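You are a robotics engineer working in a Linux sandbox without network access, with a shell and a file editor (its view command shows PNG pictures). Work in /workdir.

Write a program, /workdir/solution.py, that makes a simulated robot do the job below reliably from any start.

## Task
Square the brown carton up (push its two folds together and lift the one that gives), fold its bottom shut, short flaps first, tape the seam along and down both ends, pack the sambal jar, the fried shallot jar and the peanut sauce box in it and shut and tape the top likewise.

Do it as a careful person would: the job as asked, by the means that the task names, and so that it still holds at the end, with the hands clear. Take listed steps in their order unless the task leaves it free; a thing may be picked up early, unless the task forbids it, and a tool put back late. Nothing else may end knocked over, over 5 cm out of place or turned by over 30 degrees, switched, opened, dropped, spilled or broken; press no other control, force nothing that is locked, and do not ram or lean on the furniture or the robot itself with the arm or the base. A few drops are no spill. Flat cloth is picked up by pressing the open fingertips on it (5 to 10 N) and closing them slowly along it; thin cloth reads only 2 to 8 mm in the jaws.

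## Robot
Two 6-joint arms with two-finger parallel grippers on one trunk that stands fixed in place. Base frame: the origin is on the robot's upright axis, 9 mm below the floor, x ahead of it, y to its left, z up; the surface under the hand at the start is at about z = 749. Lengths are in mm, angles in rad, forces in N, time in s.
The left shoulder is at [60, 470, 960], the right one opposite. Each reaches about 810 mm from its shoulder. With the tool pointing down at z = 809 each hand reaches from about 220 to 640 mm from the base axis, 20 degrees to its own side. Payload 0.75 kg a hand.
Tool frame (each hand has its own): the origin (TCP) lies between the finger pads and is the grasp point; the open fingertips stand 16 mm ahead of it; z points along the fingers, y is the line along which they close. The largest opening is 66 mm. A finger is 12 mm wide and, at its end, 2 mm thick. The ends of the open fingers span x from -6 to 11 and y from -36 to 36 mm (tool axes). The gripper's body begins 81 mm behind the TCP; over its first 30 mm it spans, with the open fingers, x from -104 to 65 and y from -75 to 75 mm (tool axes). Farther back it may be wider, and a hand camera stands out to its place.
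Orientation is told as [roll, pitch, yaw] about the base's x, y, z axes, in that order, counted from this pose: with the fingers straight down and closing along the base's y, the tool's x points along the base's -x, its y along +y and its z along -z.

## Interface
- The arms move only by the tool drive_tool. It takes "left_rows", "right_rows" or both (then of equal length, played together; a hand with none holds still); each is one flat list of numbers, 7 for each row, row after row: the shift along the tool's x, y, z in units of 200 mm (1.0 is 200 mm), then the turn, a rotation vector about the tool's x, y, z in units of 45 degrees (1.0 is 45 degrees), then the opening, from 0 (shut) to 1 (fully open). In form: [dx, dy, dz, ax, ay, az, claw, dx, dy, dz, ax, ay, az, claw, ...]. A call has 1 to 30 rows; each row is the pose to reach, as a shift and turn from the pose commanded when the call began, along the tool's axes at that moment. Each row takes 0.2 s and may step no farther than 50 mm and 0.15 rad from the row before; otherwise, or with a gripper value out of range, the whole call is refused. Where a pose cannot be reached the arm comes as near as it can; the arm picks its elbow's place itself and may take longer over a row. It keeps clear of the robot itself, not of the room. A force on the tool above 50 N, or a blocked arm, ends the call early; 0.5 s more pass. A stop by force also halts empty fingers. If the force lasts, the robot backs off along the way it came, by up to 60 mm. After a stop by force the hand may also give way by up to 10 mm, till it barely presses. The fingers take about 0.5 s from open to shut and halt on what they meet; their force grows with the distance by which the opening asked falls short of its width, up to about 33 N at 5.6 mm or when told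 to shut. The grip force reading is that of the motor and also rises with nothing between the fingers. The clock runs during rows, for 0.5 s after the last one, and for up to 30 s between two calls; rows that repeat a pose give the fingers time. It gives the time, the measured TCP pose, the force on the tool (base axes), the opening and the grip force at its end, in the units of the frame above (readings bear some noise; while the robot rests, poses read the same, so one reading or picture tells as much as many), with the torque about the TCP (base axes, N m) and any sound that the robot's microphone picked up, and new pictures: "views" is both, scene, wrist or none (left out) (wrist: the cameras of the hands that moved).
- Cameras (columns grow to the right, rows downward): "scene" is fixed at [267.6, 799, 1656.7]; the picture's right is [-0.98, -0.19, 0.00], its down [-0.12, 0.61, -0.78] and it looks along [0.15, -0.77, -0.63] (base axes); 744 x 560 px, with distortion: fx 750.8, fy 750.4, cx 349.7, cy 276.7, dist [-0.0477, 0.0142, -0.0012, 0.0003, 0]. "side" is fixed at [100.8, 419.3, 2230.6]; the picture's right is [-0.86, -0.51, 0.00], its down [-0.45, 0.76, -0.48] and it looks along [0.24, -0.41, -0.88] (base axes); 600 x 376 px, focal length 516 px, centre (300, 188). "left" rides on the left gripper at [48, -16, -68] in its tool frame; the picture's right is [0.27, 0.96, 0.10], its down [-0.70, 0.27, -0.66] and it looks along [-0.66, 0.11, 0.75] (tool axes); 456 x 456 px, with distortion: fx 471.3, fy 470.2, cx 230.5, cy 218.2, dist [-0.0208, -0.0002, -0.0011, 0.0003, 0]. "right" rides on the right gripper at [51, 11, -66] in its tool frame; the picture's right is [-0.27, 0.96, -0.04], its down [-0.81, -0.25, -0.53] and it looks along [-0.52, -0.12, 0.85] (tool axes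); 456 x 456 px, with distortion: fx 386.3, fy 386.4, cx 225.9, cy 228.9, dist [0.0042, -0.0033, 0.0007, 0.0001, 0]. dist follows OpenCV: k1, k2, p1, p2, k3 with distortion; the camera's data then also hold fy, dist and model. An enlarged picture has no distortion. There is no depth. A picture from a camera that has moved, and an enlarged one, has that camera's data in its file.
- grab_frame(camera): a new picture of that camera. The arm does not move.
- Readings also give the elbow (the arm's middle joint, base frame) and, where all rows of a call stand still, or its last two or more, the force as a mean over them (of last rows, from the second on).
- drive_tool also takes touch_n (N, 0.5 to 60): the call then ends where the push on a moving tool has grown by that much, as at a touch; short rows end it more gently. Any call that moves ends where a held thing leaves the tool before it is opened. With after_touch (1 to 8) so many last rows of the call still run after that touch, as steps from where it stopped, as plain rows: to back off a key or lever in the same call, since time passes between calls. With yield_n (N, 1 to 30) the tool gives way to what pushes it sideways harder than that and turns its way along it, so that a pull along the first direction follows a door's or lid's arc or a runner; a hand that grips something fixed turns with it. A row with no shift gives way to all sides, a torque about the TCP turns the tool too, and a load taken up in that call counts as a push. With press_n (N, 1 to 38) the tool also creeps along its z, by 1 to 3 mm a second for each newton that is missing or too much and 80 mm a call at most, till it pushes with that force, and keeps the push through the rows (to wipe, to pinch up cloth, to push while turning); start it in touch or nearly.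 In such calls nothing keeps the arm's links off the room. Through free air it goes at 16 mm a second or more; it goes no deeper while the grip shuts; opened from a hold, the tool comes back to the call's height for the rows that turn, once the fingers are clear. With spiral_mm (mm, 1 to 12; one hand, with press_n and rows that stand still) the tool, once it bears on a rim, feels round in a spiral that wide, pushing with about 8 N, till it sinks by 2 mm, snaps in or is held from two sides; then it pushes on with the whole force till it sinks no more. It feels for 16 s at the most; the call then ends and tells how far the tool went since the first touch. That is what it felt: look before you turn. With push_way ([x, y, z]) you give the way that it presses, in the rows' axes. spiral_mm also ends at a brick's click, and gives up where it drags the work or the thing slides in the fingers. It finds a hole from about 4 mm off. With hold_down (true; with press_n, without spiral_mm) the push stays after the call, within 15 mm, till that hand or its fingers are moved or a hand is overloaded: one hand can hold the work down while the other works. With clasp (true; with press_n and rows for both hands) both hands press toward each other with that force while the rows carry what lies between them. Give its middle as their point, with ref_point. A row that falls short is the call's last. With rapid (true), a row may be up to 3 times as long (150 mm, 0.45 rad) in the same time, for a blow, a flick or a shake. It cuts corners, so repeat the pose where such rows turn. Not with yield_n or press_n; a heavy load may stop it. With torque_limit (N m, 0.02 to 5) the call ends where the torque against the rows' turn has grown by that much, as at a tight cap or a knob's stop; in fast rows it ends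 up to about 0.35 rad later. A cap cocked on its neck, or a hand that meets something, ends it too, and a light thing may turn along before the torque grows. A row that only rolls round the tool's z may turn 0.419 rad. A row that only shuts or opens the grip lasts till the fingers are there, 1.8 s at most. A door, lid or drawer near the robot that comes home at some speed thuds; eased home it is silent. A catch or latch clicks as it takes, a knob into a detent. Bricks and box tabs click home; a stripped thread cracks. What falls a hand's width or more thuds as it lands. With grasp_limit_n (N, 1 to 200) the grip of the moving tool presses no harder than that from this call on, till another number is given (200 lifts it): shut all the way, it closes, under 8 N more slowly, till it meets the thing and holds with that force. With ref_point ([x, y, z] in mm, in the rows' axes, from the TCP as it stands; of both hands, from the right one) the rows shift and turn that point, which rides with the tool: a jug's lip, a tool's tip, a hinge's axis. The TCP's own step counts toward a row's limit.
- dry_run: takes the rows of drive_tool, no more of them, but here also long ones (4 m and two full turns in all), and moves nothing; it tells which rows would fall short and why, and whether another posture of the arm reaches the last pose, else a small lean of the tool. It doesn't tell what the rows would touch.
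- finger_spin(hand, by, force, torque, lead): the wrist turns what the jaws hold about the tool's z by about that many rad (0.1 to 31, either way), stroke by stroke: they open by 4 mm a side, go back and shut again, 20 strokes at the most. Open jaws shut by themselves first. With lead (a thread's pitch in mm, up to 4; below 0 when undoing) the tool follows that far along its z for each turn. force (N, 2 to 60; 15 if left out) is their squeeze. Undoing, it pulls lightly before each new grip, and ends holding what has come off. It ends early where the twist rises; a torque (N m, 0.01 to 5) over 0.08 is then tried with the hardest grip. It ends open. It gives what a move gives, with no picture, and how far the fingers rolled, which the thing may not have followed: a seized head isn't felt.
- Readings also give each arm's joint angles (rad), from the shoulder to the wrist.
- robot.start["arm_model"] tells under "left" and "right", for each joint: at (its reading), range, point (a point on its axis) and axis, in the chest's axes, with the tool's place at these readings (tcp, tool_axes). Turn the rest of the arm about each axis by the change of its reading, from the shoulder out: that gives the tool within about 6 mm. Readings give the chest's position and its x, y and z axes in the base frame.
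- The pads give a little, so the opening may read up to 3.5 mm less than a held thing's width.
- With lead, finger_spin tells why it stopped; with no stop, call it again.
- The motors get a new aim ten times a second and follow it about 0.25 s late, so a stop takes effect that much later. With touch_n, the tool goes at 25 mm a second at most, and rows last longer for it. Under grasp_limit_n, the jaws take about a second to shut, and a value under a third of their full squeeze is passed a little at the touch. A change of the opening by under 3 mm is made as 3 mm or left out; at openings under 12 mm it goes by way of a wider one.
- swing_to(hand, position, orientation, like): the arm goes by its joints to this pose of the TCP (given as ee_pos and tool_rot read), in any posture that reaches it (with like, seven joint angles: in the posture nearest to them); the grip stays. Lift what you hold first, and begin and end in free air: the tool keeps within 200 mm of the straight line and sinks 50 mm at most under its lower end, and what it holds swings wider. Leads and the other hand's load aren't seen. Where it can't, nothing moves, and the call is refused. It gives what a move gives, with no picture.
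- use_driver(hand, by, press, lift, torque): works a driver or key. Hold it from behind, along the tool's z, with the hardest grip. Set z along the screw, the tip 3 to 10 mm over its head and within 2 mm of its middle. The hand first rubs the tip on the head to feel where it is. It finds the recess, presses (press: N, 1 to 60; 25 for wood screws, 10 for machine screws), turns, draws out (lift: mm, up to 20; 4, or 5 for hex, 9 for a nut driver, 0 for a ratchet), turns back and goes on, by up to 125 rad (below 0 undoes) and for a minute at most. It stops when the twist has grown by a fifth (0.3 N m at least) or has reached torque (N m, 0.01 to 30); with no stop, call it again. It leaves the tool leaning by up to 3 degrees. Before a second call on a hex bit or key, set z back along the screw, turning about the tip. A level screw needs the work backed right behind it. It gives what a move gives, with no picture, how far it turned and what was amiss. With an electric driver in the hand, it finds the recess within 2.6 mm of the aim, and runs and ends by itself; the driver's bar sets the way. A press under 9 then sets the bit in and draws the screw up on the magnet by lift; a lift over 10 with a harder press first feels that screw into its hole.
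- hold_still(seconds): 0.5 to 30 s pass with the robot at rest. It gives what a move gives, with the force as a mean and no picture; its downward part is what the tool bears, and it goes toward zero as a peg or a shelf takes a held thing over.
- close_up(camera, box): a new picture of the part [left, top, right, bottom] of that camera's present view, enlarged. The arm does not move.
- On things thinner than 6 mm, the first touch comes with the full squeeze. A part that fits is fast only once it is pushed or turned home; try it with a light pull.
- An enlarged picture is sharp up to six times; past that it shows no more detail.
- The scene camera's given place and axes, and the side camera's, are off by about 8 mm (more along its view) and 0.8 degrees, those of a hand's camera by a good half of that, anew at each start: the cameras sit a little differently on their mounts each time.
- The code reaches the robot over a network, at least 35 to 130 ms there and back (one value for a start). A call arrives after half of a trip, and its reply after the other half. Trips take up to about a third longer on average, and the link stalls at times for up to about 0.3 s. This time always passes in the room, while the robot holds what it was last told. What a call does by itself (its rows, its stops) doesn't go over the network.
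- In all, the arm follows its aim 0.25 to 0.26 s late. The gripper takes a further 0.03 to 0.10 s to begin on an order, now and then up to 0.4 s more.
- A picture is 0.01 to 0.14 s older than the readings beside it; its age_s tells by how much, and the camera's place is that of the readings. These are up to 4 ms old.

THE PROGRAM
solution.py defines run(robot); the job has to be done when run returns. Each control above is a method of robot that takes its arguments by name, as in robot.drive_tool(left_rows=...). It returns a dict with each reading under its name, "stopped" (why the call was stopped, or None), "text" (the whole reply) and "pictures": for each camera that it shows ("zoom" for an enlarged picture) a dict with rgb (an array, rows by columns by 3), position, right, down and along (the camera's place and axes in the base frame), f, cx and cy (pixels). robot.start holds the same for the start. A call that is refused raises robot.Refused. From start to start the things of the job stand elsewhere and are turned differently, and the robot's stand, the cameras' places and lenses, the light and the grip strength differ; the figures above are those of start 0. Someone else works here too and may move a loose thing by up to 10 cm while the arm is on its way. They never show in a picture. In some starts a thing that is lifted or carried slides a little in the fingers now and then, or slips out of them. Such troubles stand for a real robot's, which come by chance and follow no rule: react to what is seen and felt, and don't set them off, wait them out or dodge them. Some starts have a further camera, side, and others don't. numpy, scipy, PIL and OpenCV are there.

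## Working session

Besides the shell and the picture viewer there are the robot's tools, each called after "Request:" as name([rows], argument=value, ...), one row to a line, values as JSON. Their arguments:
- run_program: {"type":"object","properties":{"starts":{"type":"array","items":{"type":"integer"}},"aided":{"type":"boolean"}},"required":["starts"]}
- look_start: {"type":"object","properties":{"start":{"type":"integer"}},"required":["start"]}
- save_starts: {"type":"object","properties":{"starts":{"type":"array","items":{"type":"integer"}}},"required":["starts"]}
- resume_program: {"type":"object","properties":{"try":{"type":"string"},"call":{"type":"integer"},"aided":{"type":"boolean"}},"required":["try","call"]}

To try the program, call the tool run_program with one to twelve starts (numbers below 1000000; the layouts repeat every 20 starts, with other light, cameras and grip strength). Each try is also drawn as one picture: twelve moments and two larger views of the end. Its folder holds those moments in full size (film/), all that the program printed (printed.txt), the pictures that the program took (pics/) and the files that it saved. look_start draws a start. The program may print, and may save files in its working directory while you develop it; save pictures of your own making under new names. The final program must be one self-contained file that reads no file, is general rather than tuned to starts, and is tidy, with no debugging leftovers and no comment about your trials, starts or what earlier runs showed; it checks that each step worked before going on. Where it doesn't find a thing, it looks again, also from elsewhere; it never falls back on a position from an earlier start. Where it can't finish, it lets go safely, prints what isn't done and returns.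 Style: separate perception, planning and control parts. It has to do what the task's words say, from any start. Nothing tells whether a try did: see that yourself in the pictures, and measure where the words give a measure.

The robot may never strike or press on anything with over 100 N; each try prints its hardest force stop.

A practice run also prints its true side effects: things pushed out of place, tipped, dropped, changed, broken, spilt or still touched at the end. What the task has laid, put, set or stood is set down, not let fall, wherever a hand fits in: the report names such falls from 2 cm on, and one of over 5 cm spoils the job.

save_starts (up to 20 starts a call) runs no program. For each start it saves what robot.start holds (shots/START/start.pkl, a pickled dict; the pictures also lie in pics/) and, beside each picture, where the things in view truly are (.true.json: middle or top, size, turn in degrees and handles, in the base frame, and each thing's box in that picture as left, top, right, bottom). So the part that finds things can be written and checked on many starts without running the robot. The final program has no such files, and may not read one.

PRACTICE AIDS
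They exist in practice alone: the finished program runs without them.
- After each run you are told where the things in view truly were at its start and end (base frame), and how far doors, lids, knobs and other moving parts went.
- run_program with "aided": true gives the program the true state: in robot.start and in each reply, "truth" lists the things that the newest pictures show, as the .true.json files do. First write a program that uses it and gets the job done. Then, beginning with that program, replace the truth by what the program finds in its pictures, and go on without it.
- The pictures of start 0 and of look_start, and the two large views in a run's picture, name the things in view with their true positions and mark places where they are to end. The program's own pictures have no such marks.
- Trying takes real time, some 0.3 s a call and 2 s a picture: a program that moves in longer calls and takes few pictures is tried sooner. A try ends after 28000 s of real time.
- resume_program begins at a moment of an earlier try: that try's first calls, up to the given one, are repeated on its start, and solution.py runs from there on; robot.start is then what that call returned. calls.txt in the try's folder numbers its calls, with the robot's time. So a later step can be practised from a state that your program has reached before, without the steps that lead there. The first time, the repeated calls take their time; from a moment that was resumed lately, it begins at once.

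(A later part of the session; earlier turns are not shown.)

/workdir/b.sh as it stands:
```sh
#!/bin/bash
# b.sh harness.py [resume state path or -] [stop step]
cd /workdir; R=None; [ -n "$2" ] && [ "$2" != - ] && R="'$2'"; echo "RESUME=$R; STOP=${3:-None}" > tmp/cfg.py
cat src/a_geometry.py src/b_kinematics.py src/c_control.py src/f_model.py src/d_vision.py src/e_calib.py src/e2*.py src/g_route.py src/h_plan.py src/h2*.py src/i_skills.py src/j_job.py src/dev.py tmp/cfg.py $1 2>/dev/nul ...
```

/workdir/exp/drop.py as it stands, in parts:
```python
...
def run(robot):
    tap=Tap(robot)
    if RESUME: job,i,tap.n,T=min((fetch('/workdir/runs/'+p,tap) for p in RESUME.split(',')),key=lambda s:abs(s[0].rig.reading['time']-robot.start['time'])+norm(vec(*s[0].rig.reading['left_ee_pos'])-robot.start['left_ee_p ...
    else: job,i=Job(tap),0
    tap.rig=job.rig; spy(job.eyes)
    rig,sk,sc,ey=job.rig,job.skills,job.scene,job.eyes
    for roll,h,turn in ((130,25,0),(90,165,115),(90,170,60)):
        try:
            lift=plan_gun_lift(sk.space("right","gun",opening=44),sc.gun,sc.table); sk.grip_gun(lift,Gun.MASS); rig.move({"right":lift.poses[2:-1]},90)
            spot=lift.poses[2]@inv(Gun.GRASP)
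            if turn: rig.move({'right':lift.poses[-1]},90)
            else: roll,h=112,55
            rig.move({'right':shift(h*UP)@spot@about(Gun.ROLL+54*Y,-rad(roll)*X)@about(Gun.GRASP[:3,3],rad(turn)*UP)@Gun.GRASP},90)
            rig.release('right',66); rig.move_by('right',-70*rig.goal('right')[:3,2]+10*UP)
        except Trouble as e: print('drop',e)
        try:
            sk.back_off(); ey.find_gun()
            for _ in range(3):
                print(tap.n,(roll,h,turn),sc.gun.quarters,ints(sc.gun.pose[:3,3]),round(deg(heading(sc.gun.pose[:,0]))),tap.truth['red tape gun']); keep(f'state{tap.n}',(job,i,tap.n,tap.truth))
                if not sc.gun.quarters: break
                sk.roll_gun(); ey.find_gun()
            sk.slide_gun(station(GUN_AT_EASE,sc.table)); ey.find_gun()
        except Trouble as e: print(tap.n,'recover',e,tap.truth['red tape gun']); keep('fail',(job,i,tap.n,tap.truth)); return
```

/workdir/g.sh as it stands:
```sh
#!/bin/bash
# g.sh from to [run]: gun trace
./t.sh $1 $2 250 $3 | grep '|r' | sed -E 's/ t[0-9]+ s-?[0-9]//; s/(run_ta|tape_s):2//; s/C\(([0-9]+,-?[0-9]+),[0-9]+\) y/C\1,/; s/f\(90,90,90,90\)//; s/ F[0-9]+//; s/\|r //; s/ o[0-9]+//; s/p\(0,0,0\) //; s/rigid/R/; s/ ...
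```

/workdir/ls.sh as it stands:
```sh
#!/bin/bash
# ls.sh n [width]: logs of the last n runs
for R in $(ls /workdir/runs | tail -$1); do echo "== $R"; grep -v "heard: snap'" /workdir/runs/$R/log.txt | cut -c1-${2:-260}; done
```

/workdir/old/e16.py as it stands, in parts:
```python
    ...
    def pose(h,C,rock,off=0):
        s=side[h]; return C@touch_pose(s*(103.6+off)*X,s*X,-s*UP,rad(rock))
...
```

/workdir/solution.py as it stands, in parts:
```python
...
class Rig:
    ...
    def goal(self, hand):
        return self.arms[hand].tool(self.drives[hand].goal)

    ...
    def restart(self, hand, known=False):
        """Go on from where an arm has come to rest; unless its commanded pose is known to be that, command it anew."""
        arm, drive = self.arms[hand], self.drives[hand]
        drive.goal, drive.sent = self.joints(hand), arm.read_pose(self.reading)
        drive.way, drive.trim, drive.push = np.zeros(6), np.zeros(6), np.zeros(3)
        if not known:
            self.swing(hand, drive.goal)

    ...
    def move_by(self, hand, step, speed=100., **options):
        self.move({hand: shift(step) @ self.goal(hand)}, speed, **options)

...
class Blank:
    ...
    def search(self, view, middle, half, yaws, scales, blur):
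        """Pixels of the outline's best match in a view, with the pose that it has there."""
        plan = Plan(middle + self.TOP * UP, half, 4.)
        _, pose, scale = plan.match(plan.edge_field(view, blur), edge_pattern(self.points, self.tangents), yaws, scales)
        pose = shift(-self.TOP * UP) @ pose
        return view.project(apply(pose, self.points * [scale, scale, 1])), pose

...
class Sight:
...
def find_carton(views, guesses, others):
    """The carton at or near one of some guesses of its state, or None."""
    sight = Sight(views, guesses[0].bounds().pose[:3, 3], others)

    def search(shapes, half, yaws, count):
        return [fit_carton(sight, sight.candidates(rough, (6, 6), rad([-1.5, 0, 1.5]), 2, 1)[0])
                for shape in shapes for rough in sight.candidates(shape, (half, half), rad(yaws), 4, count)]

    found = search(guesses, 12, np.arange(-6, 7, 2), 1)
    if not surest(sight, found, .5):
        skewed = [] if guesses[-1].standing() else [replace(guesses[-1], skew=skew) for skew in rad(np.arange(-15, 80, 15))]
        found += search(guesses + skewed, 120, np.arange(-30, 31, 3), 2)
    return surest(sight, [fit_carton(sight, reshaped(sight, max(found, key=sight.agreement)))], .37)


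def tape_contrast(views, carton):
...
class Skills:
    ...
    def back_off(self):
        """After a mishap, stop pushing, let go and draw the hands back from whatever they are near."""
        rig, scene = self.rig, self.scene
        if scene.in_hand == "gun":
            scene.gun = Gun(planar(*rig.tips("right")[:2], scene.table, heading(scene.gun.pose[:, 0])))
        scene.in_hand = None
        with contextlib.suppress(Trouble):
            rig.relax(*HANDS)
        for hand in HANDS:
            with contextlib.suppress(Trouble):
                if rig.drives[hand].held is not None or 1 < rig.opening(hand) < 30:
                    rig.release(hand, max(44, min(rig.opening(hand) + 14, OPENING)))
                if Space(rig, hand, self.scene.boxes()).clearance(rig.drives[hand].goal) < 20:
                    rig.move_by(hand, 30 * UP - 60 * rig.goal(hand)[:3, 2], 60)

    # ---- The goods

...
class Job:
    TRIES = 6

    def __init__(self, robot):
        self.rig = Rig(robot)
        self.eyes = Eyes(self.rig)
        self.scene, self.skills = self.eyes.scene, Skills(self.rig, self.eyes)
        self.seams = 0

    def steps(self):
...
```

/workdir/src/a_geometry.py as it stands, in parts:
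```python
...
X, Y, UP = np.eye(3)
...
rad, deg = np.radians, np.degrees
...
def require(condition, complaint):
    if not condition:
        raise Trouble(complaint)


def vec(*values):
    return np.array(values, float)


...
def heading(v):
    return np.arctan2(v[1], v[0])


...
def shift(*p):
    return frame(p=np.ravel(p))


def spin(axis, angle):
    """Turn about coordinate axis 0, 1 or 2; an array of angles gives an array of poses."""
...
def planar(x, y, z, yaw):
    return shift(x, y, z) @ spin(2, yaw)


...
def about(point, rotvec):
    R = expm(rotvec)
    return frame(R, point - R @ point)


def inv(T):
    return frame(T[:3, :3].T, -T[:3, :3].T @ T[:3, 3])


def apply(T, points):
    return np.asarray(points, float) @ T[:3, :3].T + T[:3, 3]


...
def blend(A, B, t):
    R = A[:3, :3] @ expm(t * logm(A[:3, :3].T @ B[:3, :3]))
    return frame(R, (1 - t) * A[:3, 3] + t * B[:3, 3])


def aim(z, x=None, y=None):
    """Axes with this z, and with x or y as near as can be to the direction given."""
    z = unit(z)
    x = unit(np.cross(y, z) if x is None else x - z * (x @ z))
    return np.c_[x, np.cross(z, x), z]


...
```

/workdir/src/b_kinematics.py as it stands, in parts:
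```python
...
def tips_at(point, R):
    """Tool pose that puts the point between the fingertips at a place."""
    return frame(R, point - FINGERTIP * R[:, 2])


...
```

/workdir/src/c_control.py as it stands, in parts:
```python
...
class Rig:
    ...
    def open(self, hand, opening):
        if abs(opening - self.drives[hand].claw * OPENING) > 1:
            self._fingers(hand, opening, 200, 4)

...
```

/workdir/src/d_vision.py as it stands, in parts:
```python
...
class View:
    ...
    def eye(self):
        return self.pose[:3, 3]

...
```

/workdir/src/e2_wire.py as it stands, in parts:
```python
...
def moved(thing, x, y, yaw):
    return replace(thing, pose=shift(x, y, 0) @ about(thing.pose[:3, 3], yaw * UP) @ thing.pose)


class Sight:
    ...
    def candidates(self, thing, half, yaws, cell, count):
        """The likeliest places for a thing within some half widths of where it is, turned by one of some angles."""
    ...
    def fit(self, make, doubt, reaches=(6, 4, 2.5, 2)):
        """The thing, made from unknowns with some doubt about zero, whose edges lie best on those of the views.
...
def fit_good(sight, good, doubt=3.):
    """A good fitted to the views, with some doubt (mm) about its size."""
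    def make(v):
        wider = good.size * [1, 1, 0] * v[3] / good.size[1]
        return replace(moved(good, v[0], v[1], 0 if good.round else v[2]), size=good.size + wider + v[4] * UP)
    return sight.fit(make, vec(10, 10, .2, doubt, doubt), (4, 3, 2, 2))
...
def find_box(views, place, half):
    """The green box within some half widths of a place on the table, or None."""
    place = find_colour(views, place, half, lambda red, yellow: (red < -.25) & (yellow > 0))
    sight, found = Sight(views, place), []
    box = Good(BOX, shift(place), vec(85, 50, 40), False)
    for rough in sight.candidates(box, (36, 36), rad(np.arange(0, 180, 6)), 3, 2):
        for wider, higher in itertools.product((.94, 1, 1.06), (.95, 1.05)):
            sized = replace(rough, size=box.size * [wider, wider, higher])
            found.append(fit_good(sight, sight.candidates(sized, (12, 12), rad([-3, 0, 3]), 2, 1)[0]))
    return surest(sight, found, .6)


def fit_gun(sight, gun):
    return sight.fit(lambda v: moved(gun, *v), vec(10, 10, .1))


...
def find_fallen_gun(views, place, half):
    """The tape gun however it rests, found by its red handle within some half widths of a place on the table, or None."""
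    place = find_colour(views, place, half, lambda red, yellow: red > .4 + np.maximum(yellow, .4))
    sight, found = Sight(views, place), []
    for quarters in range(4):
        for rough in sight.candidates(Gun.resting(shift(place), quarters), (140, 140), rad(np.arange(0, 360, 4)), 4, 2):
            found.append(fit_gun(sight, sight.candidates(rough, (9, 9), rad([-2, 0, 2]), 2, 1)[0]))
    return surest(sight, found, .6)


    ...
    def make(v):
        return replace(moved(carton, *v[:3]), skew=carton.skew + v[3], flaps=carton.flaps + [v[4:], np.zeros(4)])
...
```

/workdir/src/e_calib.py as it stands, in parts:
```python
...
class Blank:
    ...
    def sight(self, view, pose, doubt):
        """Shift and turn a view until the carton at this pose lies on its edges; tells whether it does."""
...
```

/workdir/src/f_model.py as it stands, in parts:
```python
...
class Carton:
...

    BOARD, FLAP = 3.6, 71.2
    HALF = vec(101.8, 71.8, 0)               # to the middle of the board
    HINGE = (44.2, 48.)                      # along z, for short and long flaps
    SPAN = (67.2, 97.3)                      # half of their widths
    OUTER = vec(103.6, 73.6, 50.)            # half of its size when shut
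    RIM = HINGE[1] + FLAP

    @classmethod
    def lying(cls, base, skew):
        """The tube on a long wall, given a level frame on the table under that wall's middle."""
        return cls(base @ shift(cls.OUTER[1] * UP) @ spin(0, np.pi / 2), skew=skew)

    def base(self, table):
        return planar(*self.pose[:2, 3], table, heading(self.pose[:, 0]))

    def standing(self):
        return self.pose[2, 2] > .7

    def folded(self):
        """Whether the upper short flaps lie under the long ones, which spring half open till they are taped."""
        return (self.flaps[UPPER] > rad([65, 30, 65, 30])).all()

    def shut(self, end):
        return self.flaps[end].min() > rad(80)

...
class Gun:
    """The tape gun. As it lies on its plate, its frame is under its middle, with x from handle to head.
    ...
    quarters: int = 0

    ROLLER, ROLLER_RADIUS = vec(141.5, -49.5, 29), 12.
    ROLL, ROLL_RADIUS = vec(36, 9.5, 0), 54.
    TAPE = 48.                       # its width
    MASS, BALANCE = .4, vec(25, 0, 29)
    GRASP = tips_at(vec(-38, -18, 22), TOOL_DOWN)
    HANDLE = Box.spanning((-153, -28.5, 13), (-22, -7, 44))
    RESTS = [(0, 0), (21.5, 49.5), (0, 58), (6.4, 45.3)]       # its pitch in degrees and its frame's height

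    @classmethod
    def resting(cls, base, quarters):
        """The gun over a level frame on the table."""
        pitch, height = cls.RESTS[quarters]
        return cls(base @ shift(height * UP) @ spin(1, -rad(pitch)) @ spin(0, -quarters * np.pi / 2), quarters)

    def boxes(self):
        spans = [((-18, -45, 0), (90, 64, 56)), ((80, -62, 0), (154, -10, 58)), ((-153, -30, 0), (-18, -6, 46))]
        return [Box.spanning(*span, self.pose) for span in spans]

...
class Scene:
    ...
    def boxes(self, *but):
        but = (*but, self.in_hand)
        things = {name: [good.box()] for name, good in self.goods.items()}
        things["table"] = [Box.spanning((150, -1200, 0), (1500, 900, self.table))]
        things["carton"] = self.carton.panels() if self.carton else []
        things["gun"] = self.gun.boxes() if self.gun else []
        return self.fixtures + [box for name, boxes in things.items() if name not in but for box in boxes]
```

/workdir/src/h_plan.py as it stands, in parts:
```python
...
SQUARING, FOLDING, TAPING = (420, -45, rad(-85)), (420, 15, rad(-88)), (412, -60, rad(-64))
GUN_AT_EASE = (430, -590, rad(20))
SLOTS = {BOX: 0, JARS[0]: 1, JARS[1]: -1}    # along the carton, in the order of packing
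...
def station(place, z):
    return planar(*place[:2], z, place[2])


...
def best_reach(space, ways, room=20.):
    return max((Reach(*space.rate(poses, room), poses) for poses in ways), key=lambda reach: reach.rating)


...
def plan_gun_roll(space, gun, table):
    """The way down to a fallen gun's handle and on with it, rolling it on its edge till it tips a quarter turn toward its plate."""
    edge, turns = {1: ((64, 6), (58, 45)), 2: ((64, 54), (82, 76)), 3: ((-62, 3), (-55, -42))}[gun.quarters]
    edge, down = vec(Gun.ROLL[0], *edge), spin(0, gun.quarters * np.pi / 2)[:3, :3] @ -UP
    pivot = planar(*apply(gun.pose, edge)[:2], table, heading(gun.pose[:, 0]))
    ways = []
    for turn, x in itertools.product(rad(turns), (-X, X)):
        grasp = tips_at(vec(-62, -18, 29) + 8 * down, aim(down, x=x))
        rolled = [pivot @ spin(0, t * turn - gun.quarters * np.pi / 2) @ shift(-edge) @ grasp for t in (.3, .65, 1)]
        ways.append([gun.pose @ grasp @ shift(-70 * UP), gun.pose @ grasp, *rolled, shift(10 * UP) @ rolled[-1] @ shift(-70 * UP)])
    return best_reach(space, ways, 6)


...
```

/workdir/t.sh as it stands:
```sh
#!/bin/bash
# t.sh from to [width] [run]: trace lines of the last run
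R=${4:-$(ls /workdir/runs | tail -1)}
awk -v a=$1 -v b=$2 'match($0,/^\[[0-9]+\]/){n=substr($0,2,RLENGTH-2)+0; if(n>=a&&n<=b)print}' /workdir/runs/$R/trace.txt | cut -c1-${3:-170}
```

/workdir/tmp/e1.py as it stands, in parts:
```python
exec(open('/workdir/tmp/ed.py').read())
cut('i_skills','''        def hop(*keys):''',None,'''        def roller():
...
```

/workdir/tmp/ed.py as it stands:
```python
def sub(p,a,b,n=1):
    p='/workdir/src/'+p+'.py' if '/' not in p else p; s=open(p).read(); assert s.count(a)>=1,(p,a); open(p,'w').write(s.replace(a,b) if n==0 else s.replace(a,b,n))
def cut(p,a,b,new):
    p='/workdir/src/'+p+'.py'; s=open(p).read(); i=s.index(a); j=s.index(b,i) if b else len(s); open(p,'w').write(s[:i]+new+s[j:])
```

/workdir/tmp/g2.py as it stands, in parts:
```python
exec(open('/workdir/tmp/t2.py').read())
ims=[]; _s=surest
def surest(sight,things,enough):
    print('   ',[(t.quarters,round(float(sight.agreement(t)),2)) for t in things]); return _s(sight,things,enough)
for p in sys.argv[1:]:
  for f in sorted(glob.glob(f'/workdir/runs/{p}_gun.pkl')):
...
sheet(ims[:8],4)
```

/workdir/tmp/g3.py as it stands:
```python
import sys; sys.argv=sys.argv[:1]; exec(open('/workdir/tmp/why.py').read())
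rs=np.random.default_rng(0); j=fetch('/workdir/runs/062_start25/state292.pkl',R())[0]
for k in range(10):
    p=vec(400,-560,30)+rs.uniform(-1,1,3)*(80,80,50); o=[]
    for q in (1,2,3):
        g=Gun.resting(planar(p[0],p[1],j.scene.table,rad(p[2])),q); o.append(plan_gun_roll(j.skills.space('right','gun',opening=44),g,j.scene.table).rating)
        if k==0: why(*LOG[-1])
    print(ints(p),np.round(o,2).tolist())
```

```bash
cd /workdir && cat > tmp/e.py <<'EOF'
exec(open('/workdir/tmp/ed.py').read())
cut('h_plan','    pivot = planar(*apply(gun.pose, edge)','    return best_reach(space, ways, 6)','''    here, ways = planar(*apply(gun.pose, edge)[:2], table, heading(gun.pose[:, 0])), []
    for ease, turn, x in itertools.product((0, .5, 1), rad(turns), (-X, X)):
        pivot, grasp = blend(here, station(GUN_ROLLING, table), ease), tips_at(vec(-62, -18, 29) + 8 * down, aim(down, x=x))
        poses = [gun.pose @ grasp, pivot @ inv(here) @ gun.pose @ grasp]
        poses += [pivot @ spin(0, t * turn - gun.quarters * np.pi / 2) @ shift(-edge) @ grasp for t in (.3, .65, 1)]
        ways.append([poses[0] @ shift(-60 * UP), *poses, shift(10 * UP) @ poses[-1] @ shift(-55 * UP)])
''')
sub('h_plan','GUN_AT_EASE = (430, -590, rad(20))','GUN_AT_EASE, GUN_ROLLING = (430, -590, rad(20)), (470, -480, rad(-5))')
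EOF
python3 tmp/e.py; ./b.sh exp/drop.py 062_start25/state292.pkl; python3 tmp/g3.py
```

```text
['<module>', 'plan_gun_roll'] right no posture (344,-545,839) (354,-686,838)
['<module>', 'plan_gun_roll'] right 1.00 leeway 0.33 clear 14 at 16/17 sphere (309,-826,863) 30.0 tool (0,0,-200) box (550,-1435,1500) (1450,565,1500) 14
['<module>', 'plan_gun_roll'] right 0.99 leeway 0.30 clear 12 at 2/13 sphere (347,-630,746) 2.0 tool (4,-24,14) box (825,-150,366) (675,1050,366) 12
(422,-597,-16) [-inf, 1.0, 0.99]
(323,-510,71) [1.0, 1.0, 0.85]
(417,-523,34) [1, 1, 1]
(470,-509,-20) [0.49, 1.0, 1.0]
(457,-635,53) [0.87, 1.0, 1.0]
(348,-502,34) [0.86, 1.0, 0.79]
(368,-572,-17) [-inf, 1.0, 0.6]
(340,-533,45) [1.0, 1.0, 0.85]
(418,-579,80) [1.0, 1.0, 0.87]
(477,-530,45) [0.44, 1.0, 0.71]
```

```bash
cd /workdir && python3 -c "
exec(open('/workdir/tmp/ed.py').read())
sub('h_plan','spin(0, gun.quarters * np.pi / 2)[:3, :3] @ -UP','-gun.pose[2, :3]')"; ./b.sh exp/drop.py 062_start25/state292.pkl; python3 tmp/g3.py | tail -10
```

```text
(422,-597,-16) [1, 1, 1]
(323,-510,71) [1, 1, 1]
(417,-523,34) [1, 1, 1]
(470,-509,-20) [1, 1, 1]
(457,-635,53) [1, 1, 1]
(348,-502,34) [1, 1, 1]
(368,-572,-17) [1, 1, 1]
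(340,-533,45) [1, 1, 1]
(418,-579,80) [1, 1, 1]
(477,-530,45) [1.0, 1.0, -0.67]
```

Request:
resume_program(try="062_start25", call=292, aided=true)

```text
start 25: the program ran to its end; ended at 668 s after 31 calls; force stops 0; side effects: none; picture: runs/065_start25/film.png
truly, at the start (base frame, mm): brown carton middle [361.0, -191.0, 734.0], turned -95.0 degrees; sambal jar middle [304.0, 53.0, 767.0], turned -99.0 degrees; brown carton inside top [319.0, -188.0, 806.0], turned -95.0 degrees; fried shallot jar middle [327.0, 185.0, 767.0], turned -88.0 degrees; peanut sauce box middle [487.0, 69.0, 753.0], turned 48.0 degrees; brown carton back wall middle [349.0, -331.0, 743.0], turned to 178.0 degrees (shut 90.0, open 0.0); brown carton back top flap middle [433.0, -338.0, 743.0], turned to 0.0 degrees (shut 90.0, open 0.0); brown carton left wall middle [364.0, -161.0, 740.0], turned to 2.0 degrees (shut 90.0, open 0.0); brown carton front top flap middle [445.0, -198.0, 734.0], turned to 0.0 degrees (shut 90.0, open 0.0); brown carton left top flap middle [443.0, -168.0, 740.0], turned to 0.0 degrees (shut 90.0, open 0.0); brown carton back bottom flap middle [266.0, -324.0, 743.0], turned to 0.0 degrees (shut 90.0, open 0.0); brown carton front bottom flap middle [278.0, -184.0, 734.0], turned to 0.0 degrees (shut 90.0, open 0.0); brown carton left bottom flap middle [284.0, -155.0, 740.0], turned to 0.0 degrees (shut 90.0, open 0.0); carton leaflet middle [686.0, -357.0, 865.0], turned -112.0 degrees; red tape gun middle [316.0, -561.0, 761.0], turned 31.0 degrees
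truly, at the end (base frame, mm): brown carton middle [356.0, 15.0, 851.0], turned -89.0 degrees; sambal jar middle [299.0, 288.0, 767.0], turned -78.0 degrees; fried shallot jar middle [327.0, 382.0, 767.0], turned -59.0 degrees; peanut sauce box middle [468.0, 289.0, 753.0], turned 173.0 degrees; brown carton left bottom flap middle [426.0, 81.0, 897.0], turned to 87.9 degrees (shut 90.0, open 0.0); brown carton left wall middle [426.0, 117.0, 851.0], turned to 88.6 degrees (shut 90.0, open 0.0); brown carton front bottom flap middle [385.0, 15.0, 921.0], turned to 52.2 degrees (shut 90.0, open 0.0); brown carton back bottom flap middle [472.0, 14.0, 921.0], turned to 52.1 degrees (shut 90.0, open 0.0); brown carton left top flap middle [426.0, 117.0, 771.0], turned to 0.0 degrees (shut 90.0, open 0.0); brown carton right bottom flap middle [431.0, -51.0, 897.0], turned to 87.9 degrees (shut 90.0, open 0.0); brown carton back wall middle [500.0, 15.0, 851.0], turned to 91.4 degrees (shut 90.0, open 0.0); brown carton front top flap middle [357.0, 15.0, 767.0], turned to 0.6 degrees (shut 90.0, open 0.0); brown carton right wall middle [431.0, -87.0, 851.0], turned to 88.6 degrees (shut 90.0, open 0.0); brown carton back top flap middle [500.0, 15.0, 767.0], turned to 0.2 degrees (shut 90.0, open 0.0)
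truly, parts that move: brown carton back wall turns from 90 (shut) to 0 (open) degrees: 178 at the start, 91.4 to 178 on the way, 91.4 at the end; brown carton back top flap turns from 90 (shut) to 0 (open) degrees: 0 at the start, 0 to 0.2 on the way, 0.2 at the end; brown carton left wall turns from 90 (shut) to 0 (open) degrees: 2 at the start, 2 to 88.6 on the way, 88.6 at the end; brown carton front top flap turns from 90 (shut) to 0 (open) degrees: 0 at the start, 0 to 0.6 on the way, 0.6 at the end; brown carton left top flap turns from 90 (shut) to 0 (open) degrees: 0 at the start, 0 to 0 on the way, 0 at the end; brown carton back bottom flap turns from 90 (shut) to 0 (open) degrees: 0 at the start, 0 to 52.1 on the way, 52.1 at the end; brown carton front bottom flap turns from 90 (shut) to 0 (open) degrees: 0 at the start, 0 to 52.2 on the way, 52.2 at the end; brown carton left bottom flap turns from 90 (shut) to 0 (open) degrees: 0 at the start, 0 to 87.9 on the way, 87.9 at the end
```

```bash
cd /workdir && ./ls.sh 1 260 | sed "s/'name': 'red tape gun', //; s/'size': [^]]*], //"; cat runs/065*/see.txt | cut -c1-100
```

```text
== 065_start25
  !! 303 ["right hand out of reach, approached as far as the arm can: row 4 (row 4: the arm would meet the robot's body; short by 9.0 mm and 0.0 rad)"]
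drop right hand out of reach, approached as far as the arm can: row 4 (row 4: the arm would meet the robot's body; short by 9.0 mm and 0.0 rad)
  !! 306 ["right hand out of reach, approached as far as the arm can: row 2 (row 2: the arm would meet the robot's body; short by 8.0 mm and 0.0 rad)"]
323 recover the tape gun is not to be seen {'centre': [374.0, -485.0, 809.0], 'yaw': 25.0, 'tilt': 90, 'foot_top_z': [687.0, 932.0], 'handles': [[305.0, -518.0, 865.0]], 'n': 319}
  [296] find_near r Gun 0.85 ['(2,1)'] 0s
  [311] find_gun rci ndar 0.16 ['NONE'] 0s
  [315] find_gun rci ndar 0.13 ['NONE'] 0s
  [319] find_gun rci ndar 0.19 ['NONE'] 0s
  [323] find_gun rci ndar 0.17 ['NONE'] 0s
```

```bash
cd /workdir && ./g.sh 299 308; python3 tmp/g2.py '065_start25/see31[15]'
```

```text
[299] C428,17,-89 f(88,52,88,52) e(1,0,-1) tw-0 R(468,54,58) T(467,55,61) tw(-1,0) 
[300] C428,17,-89 f(88,52,88,52) e(-1,0,0) tw-0 R(421,34,31) T(419,35,32) tw(0,0) 
[301] C428,17,-89 f(88,52,88,52) e(0,0,-1) 
[302] C428,17,-89 f(88,52,88,52) e(0,0,-1) 
[303] C428,17,-89 f(88,52,88,52) e(9,-24,6) 
[305] back_o:2252 C428,17,-89 f(88,52,88,52) |l e(-1,1,1) e(0,0,0) p(0,0,0) o66 
[306] back_o:2258 C428,17,-89 f(88,52,88,52) e(20,-48,-6) 
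[308] C428,17,-89 f(88,52,88,52) e(-4,0,3) 
    [(0, 0.16)]
    [(0, 0.17), (0, 0.23), (1, 0.42), (1, 0.31), (2, 0.23), (2, 0.21), (3, 0.45), (3, 0.32)]
065_start25/see311_gun.pkl 90 None None 17
    [(0, 0.13)]
    [(0, 0.16), (0, 0.16), (1, 0.3), (1, 0.27), (2, 0.2), (2, 0.2), (3, 0.34), (3, 0.32)]
065_start25/see315_gun.pkl 90 None None 17
```

View /workdir/tmp/v.png

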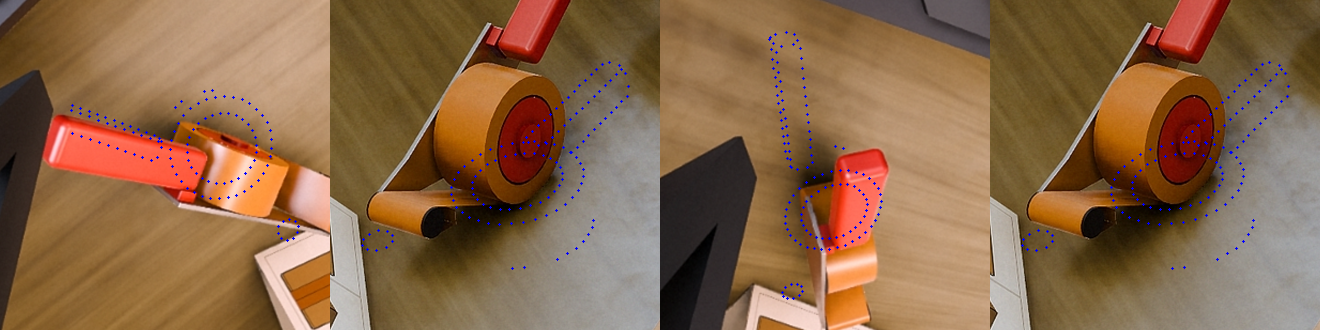

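```bash
cd /workdir && cat > tmp/e.py <<'EOF'
exec(open('/workdir/tmp/ed.py').read())
cut('f_model','    RESTS = [(0, 0), (21.5','    def boxes(self):\n        spans = [((-18','''
    @classmethod
    def rests(cls, base):
        """The gun in each way it can rest on a level frame: on either side, on its roller, or at any pitch on its roll's rim."""
        ways = [(0, np.eye(4)), (2, shift(58 * UP)), (3, shift(45 * UP) @ spin(1, rad(-6.4)))]
        ways += [(1, shift(cls.ROLL_RADIUS * UP) @ spin(1, pitch) @ shift(-cls.ROLL[0], 0, cls.ROLL[1]))
                 for pitch in rad(np.linspace(-21.5, 49, 10))]
        return [cls(base @ pose @ spin(0, -quarters * np.pi / 2), quarters) for quarters, pose in ways]

''')
sub('e2_wire','''    return sight.fit(lambda v: moved(gun, *v), vec(10, 10, .1))''','''    def make(v):
        return moved(replace(gun, pose=gun.pose @ about(Gun.ROLL, v[3] * (gun.quarters == 1) * UP)), *v[:3])
    return sight.fit(make, vec(10, 10, .1, .1))''')
cut('e2_wire','    for quarters in range(4):','    return surest(sight, found, .6)\n\n\ndef find_roller','''    for gun in Gun.rests(shift(place)):
        for rough in sight.candidates(gun, (170, 170), rad(np.arange(0, 360, 5)), 5, 1 if gun.quarters == 1 else 3):
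            found.append(fit_gun(sight, sight.candidates(rough, (9, 9), rad([-2, 0, 2]), 2, 1)[0]))
''')
cut('h_plan','    edge, down = vec(Gun.ROLL[0]','        pivot, grasp = blend','''    edge, downs = vec(Gun.ROLL[0], *edge), (-gun.pose[2, :3], -spin(0, gun.quarters * np.pi / 2)[:3, 2])
    here, ways = planar(*apply(gun.pose, edge)[:2], table, heading(gun.pose[:, 0])), []
    for ease, turn, down, x in itertools.product((0, .5, 1), rad(turns), downs, (-X, X)):
''')
s=open('/workdir/exp/drop.py').read()
s=s.replace("((130,25,0),(90,165,115),(90,170,60))","((0,0,0),(90,175,110),(90,170,60))").replace("            lift=plan","            require(roll,'none'); lift=plan")
open('/workdir/exp/drop.py','w').write(s)
sub('/workdir/tmp/g3.py',"for q in (1,2,3):","for q in (1,2,3,9,12):"); sub('/workdir/tmp/g3.py',"Gun.resting(planar(p[0],p[1],j.scene.table,rad(p[2])),q)","Gun.rests(planar(p[0],p[1],j.scene.table,rad(p[2])))[q]")
EOF
python3 tmp/e.py; ./b.sh exp/drop.py 065_start25/fail.pkl; python3 tmp/g3.py | tail -10 & python3 tmp/g2.py '065_start25/see31[15]' '062_start28/see407'; wait
```

```text
(422,-597,-16) [1.0, 1.0, 1.0, 1.0, 0.06]
(323,-510,71) [1, 1, 1, 1, 1]
(417,-523,34) [1, 1, 1, 1, 1]
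(470,-509,-20) [1.0, 1.0, 1.0, 0.82, 0.05]
(457,-635,53) [1.0, 1.0, 1.0, 1.0, -0.35]
(348,-502,34) [1, 1, 1, 1, 1]
(368,-572,-17) [1.0, 1.0, 1.0, 1.0, -2.02]
(340,-533,45) [1, 1, 1, 1, 1]
(418,-579,80) [1.0, 1.0, 1.0, 0.85, 0.79]
(477,-530,45) [1.0, 0.7, 1.0, 1.0, 1.0]
    [(0, 0.16)]
    [(0, 0.17), (0, 0.11), (0, 0.16), (2, 0.24), (2, 0.2), (2, 0.14), (3, 0.43), (3, 0.39), (3, 0.4), (1, 0.34), (1, 0.29), (1, 0.39), (1, 0.46), (1, 0.48), (1, 0.8), (1, 0.81), (1, 0.79), (1, 0.47), (1, 0.31)]
065_start25/see311_gun.pkl 90 None (1, '(1,-1,1)', '(1,-1,2)') 45
    [(0, 0.13)]
    [(0, 0.17), (0, 0.12), (0, 0.17), (2, 0.24), (2, 0.21), (2, 0.23), (3, 0.35), (3, 0.32), (3, 0.27), (1, 0.28), (1, 0.16), (1, 0.27), (1, 0.4), (1, 0.4), (1, 0.67), (1, 0.79), (1, 0.58), (1, 0.45), (1, 0.4)]
065_start25/see315_gun.pkl 90 None (1, '(1,0,1)', '(2,0,2)') 45
    [(0, 0.37)]
    [(0, 0.37), (0, 0.36), (0, 0.27), (2, 0.49), (2, 0.4), (2, 0.38), (3, 0.64), (3, 0.43), (3, 0.47), (1, 0.87), (1, 0.67), (1, 0.64), (1, 0.56), (1, 0.52), (1, 0.47), (1, 0.46), (1, 0.45), (1, 0.44), (1, 0.42)]
062_start28/see407_gun.pkl 90 None (1, '(-1,0,1)', '(0,0,0)') 37
```

```bash
cd /workdir && python3 -c "
exec(open('/workdir/tmp/ed.py').read())
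sub('e2_wire','    return surest(sight, found, .6)\n\n\ndef find_roller','    return surest(sight, found, .65)\n\n\ndef find_roller')"; ./b.sh exp/drop.py 065_start25/fail.pkl; tail -2 runs/065_start25/calls.txt | cut -c1-100
```

```text
321 667.7 s close_up
322 667.8 s close_up
```

Request:
resume_program(try="065_start25", call=323, aided=true)

```text
refused: call: 1 to 322 in that try
```

```bash
cd /workdir && ./ls.sh 1 260 | sed "s/'name': 'red tape gun', //; s/'size': [^]]*], //; s/'foot_top_z': [^]]*], //"; cat runs/066*/see.txt | cut -c1-100
```

```text
== 065_start25
  !! 303 ["right hand out of reach, approached as far as the arm can: row 4 (row 4: the arm would meet the robot's body; short by 9.0 mm and 0.0 rad)"]
drop right hand out of reach, approached as far as the arm can: row 4 (row 4: the arm would meet the robot's body; short by 9.0 mm and 0.0 rad)
  !! 306 ["right hand out of reach, approached as far as the arm can: row 2 (row 2: the arm would meet the robot's body; short by 8.0 mm and 0.0 rad)"]
323 recover the tape gun is not to be seen {'centre': [374.0, -485.0, 809.0], 'yaw': 25.0, 'tilt': 90, 'handles': [[305.0, -518.0, 865.0]], 'n': 319}cat: 'runs/066*/see.txt': No such file or directory
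```

Request:
resume_program(try="065_start25", call=322, aided=true)

```text
start 25: the program ran to its end; ended at 910 s after 113 calls; force stops 0; side effects: none; picture: runs/066_start25/film.png
truly, at the start (base frame, mm): brown carton middle [361.0, -191.0, 734.0], turned -95.0 degrees; sambal jar middle [304.0, 53.0, 767.0], turned -99.0 degrees; brown carton inside top [319.0, -188.0, 806.0], turned -95.0 degrees; fried shallot jar middle [327.0, 185.0, 767.0], turned -88.0 degrees; peanut sauce box middle [487.0, 69.0, 753.0], turned 48.0 degrees; brown carton back wall middle [349.0, -331.0, 743.0], turned to 178.0 degrees (shut 90.0, open 0.0); brown carton back top flap middle [433.0, -338.0, 743.0], turned to 0.0 degrees (shut 90.0, open 0.0); brown carton left wall middle [364.0, -161.0, 740.0], turned to 2.0 degrees (shut 90.0, open 0.0); brown carton front top flap middle [445.0, -198.0, 734.0], turned to 0.0 degrees (shut 90.0, open 0.0); brown carton left top flap middle [443.0, -168.0, 740.0], turned to 0.0 degrees (shut 90.0, open 0.0); brown carton back bottom flap middle [266.0, -324.0, 743.0], turned to 0.0 degrees (shut 90.0, open 0.0); brown carton front bottom flap middle [278.0, -184.0, 734.0], turned to 0.0 degrees (shut 90.0, open 0.0); brown carton left bottom flap middle [284.0, -155.0, 740.0], turned to 0.0 degrees (shut 90.0, open 0.0); carton leaflet middle [686.0, -357.0, 865.0], turned -112.0 degrees; red tape gun middle [316.0, -561.0, 761.0], turned 31.0 degrees
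truly, at the end (base frame, mm): brown carton middle [356.0, 15.0, 851.0], turned -89.0 degrees; sambal jar middle [299.0, 288.0, 767.0], turned -78.0 degrees; fried shallot jar middle [327.0, 382.0, 767.0], turned -59.0 degrees; peanut sauce box middle [468.0, 289.0, 753.0], turned 173.0 degrees; brown carton left bottom flap middle [426.0, 81.0, 897.0], turned to 87.9 degrees (shut 90.0, open 0.0); brown carton left wall middle [426.0, 117.0, 851.0], turned to 88.6 degrees (shut 90.0, open 0.0); brown carton front bottom flap middle [385.0, 15.0, 921.0], turned to 52.2 degrees (shut 90.0, open 0.0); brown carton back bottom flap middle [472.0, 14.0, 921.0], turned to 52.1 degrees (shut 90.0, open 0.0); brown carton left top flap middle [426.0, 117.0, 771.0], turned to 0.0 degrees (shut 90.0, open 0.0); brown carton right bottom flap middle [431.0, -51.0, 897.0], turned to 87.9 degrees (shut 90.0, open 0.0); brown carton back wall middle [500.0, 15.0, 851.0], turned to 91.4 degrees (shut 90.0, open 0.0); red tape gun middle [430.0, -591.0, 761.0], turned 21.0 degrees; brown carton front top flap middle [357.0, 15.0, 767.0], turned to 0.6 degrees (shut 90.0, open 0.0); brown carton right wall middle [431.0, -87.0, 851.0], turned to 88.6 degrees (shut 90.0, open 0.0); brown carton back top flap middle [500.0, 15.0, 767.0], turned to 0.2 degrees (shut 90.0, open 0.0)
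truly, parts that move: brown carton back wall turns from 90 (shut) to 0 (open) degrees: 178 at the start, 91.4 to 178 on the way, 91.4 at the end; brown carton back top flap turns from 90 (shut) to 0 (open) degrees: 0 at the start, 0 to 0.2 on the way, 0.2 at the end; brown carton left wall turns from 90 (shut) to 0 (open) degrees: 2 at the start, 2 to 88.6 on the way, 88.6 at the end; brown carton front top flap turns from 90 (shut) to 0 (open) degrees: 0 at the start, 0 to 0.6 on the way, 0.6 at the end; brown carton left top flap turns from 90 (shut) to 0 (open) degrees: 0 at the start, 0 to 0 on the way, 0 at the end; brown carton back bottom flap turns from 90 (shut) to 0 (open) degrees: 0 at the start, 0 to 52.1 on the way, 52.1 at the end; brown carton front bottom flap turns from 90 (shut) to 0 (open) degrees: 0 at the start, 0 to 52.2 on the way, 52.2 at the end; brown carton left bottom flap turns from 90 (shut) to 0 (open) degrees: 0 at the start, 0 to 87.9 on the way, 87.9 at the end
```

```bash
cd /workdir && ./ls.sh 1 260 | sed "s/'name': 'red tape gun', //; s/'size': [^]]*], //; s/'foot_top_z': [^]]*], //"; cat runs/066*/see.txt | cut -c1-100
```

```text
== 066_start25
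drop none
328 (0, 0, 0) 1 (362,-511,819) -4 {'centre': [365.0, -482.0, 819.0], 'yaw': -4.0, 'tilt': 90, 'handles': [[316.0, -478.0, 900.0]], 'n': 328}
341 (0, 0, 0) 0 (334,-550,732) -12 {'centre': [334.0, -550.0, 761.0], 'yaw': -12.0, 'tilt': 0, 'handles': [[239.0, -547.0, 761.0]], 'n': 341}
373 (90, 175, 110) 1 (364,-475,782) -5 {'centre': [368.0, -446.0, 781.0], 'yaw': -6.0, 'tilt': 90, 'handles': [[275.0, -437.0, 764.0]], 'n': 373}
387 (90, 175, 110) 0 (389,-551,732) 2 {'centre': [389.0, -552.0, 761.0], 'yaw': 2.0, 'tilt': 0, 'handles': [[296.0, -572.0, 761.0]], 'n': 387}
  !! 412 ['stopped in row 10 (right hand): the held thing left the tool; the commanded pose is now the measured one']
drop stopped in row 10 (right hand): the held thing left the tool; the commanded pose is now the measured one
421 (90, 170, 60) 0 (423,-576,732) 15 {'centre': [424.0, -577.0, 761.0], 'yaw': 15.0, 'tilt': 0, 'handles': [[338.0, -619.0, 761.0]], 'n': 421}
  [328] find_gun rci ndar 0.15 ['NONE'] 0s
  [341] find_gun rci ndar 0.91 ['(2,-1)'] 0s
  [345] find_near r Gun 0.88 ['(3,0)'] 0s
  [356] find_gun rci ndar 0.87 ['(2,0)'] 0s
  [360] find_near r Gun 0.87 ['(2,1)'] 0s
  [373] find_gun rci ndar 0.31 ['NONE'] 0s
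  [387] find_gun rci ndar 0.90 ['(2,0)'] 0s
  [391] find_near r Gun 0.87 ['(2,1)'] 0s
  [402] find_gun rci ndar 0.88 ['(2,1)'] 0s
  [409] find_near r Gun 0.85 ['(2,2)'] 0s
  [421] find_gun rci ndar 0.88 ['(1,0)'] 0s
  [425] find_near r Gun 0.87 ['(2,1)'] 0s
  [436] find_gun rci ndar 0.88 ['(2,0)'] 0s
```

```bash
cd /workdir; cat > tmp/e.py <<'EOF'
exec(open('/workdir/tmp/ed.py').read())
sub('e2_wire','''        found += search(guesses + skewed, 120, np.arange(-30, 31, 3), 2)
''','''        found += search(guesses + skewed, 120, np.arange(-30, 31, 3), 2)
    if not surest(sight, found, .35):
        found += search(guesses, 240, np.arange(-88, 90, 4), 2)
''')
sub('i_skills','''                    rig.move_by(hand, 30 * UP - 60 * rig.goal(hand)[:3, 2], 60)
''','''                    rig.move_by(hand, 30 * UP - 60 * rig.goal(hand)[:3, 2], 60)
                rig.restart(hand)
''')
EOF
python3 tmp/e.py; ./b.sh exp/real.py; sed -i 's/TRIES = 6/TRIES = 3/' solution.py; python3 tmp/why.py 3 062_start28/state62.pkl; df -h /workdir | tail -1; du -sh runs
```

```text
062_start28/state62.pkl ok [('samb', '(404,-53)', -88), ('frie', '(400,81)', 92), ('pean', '(408,15)', -178)]
/dev/vda        252G  5.5G   76G   7% /
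3.9G	runs
```

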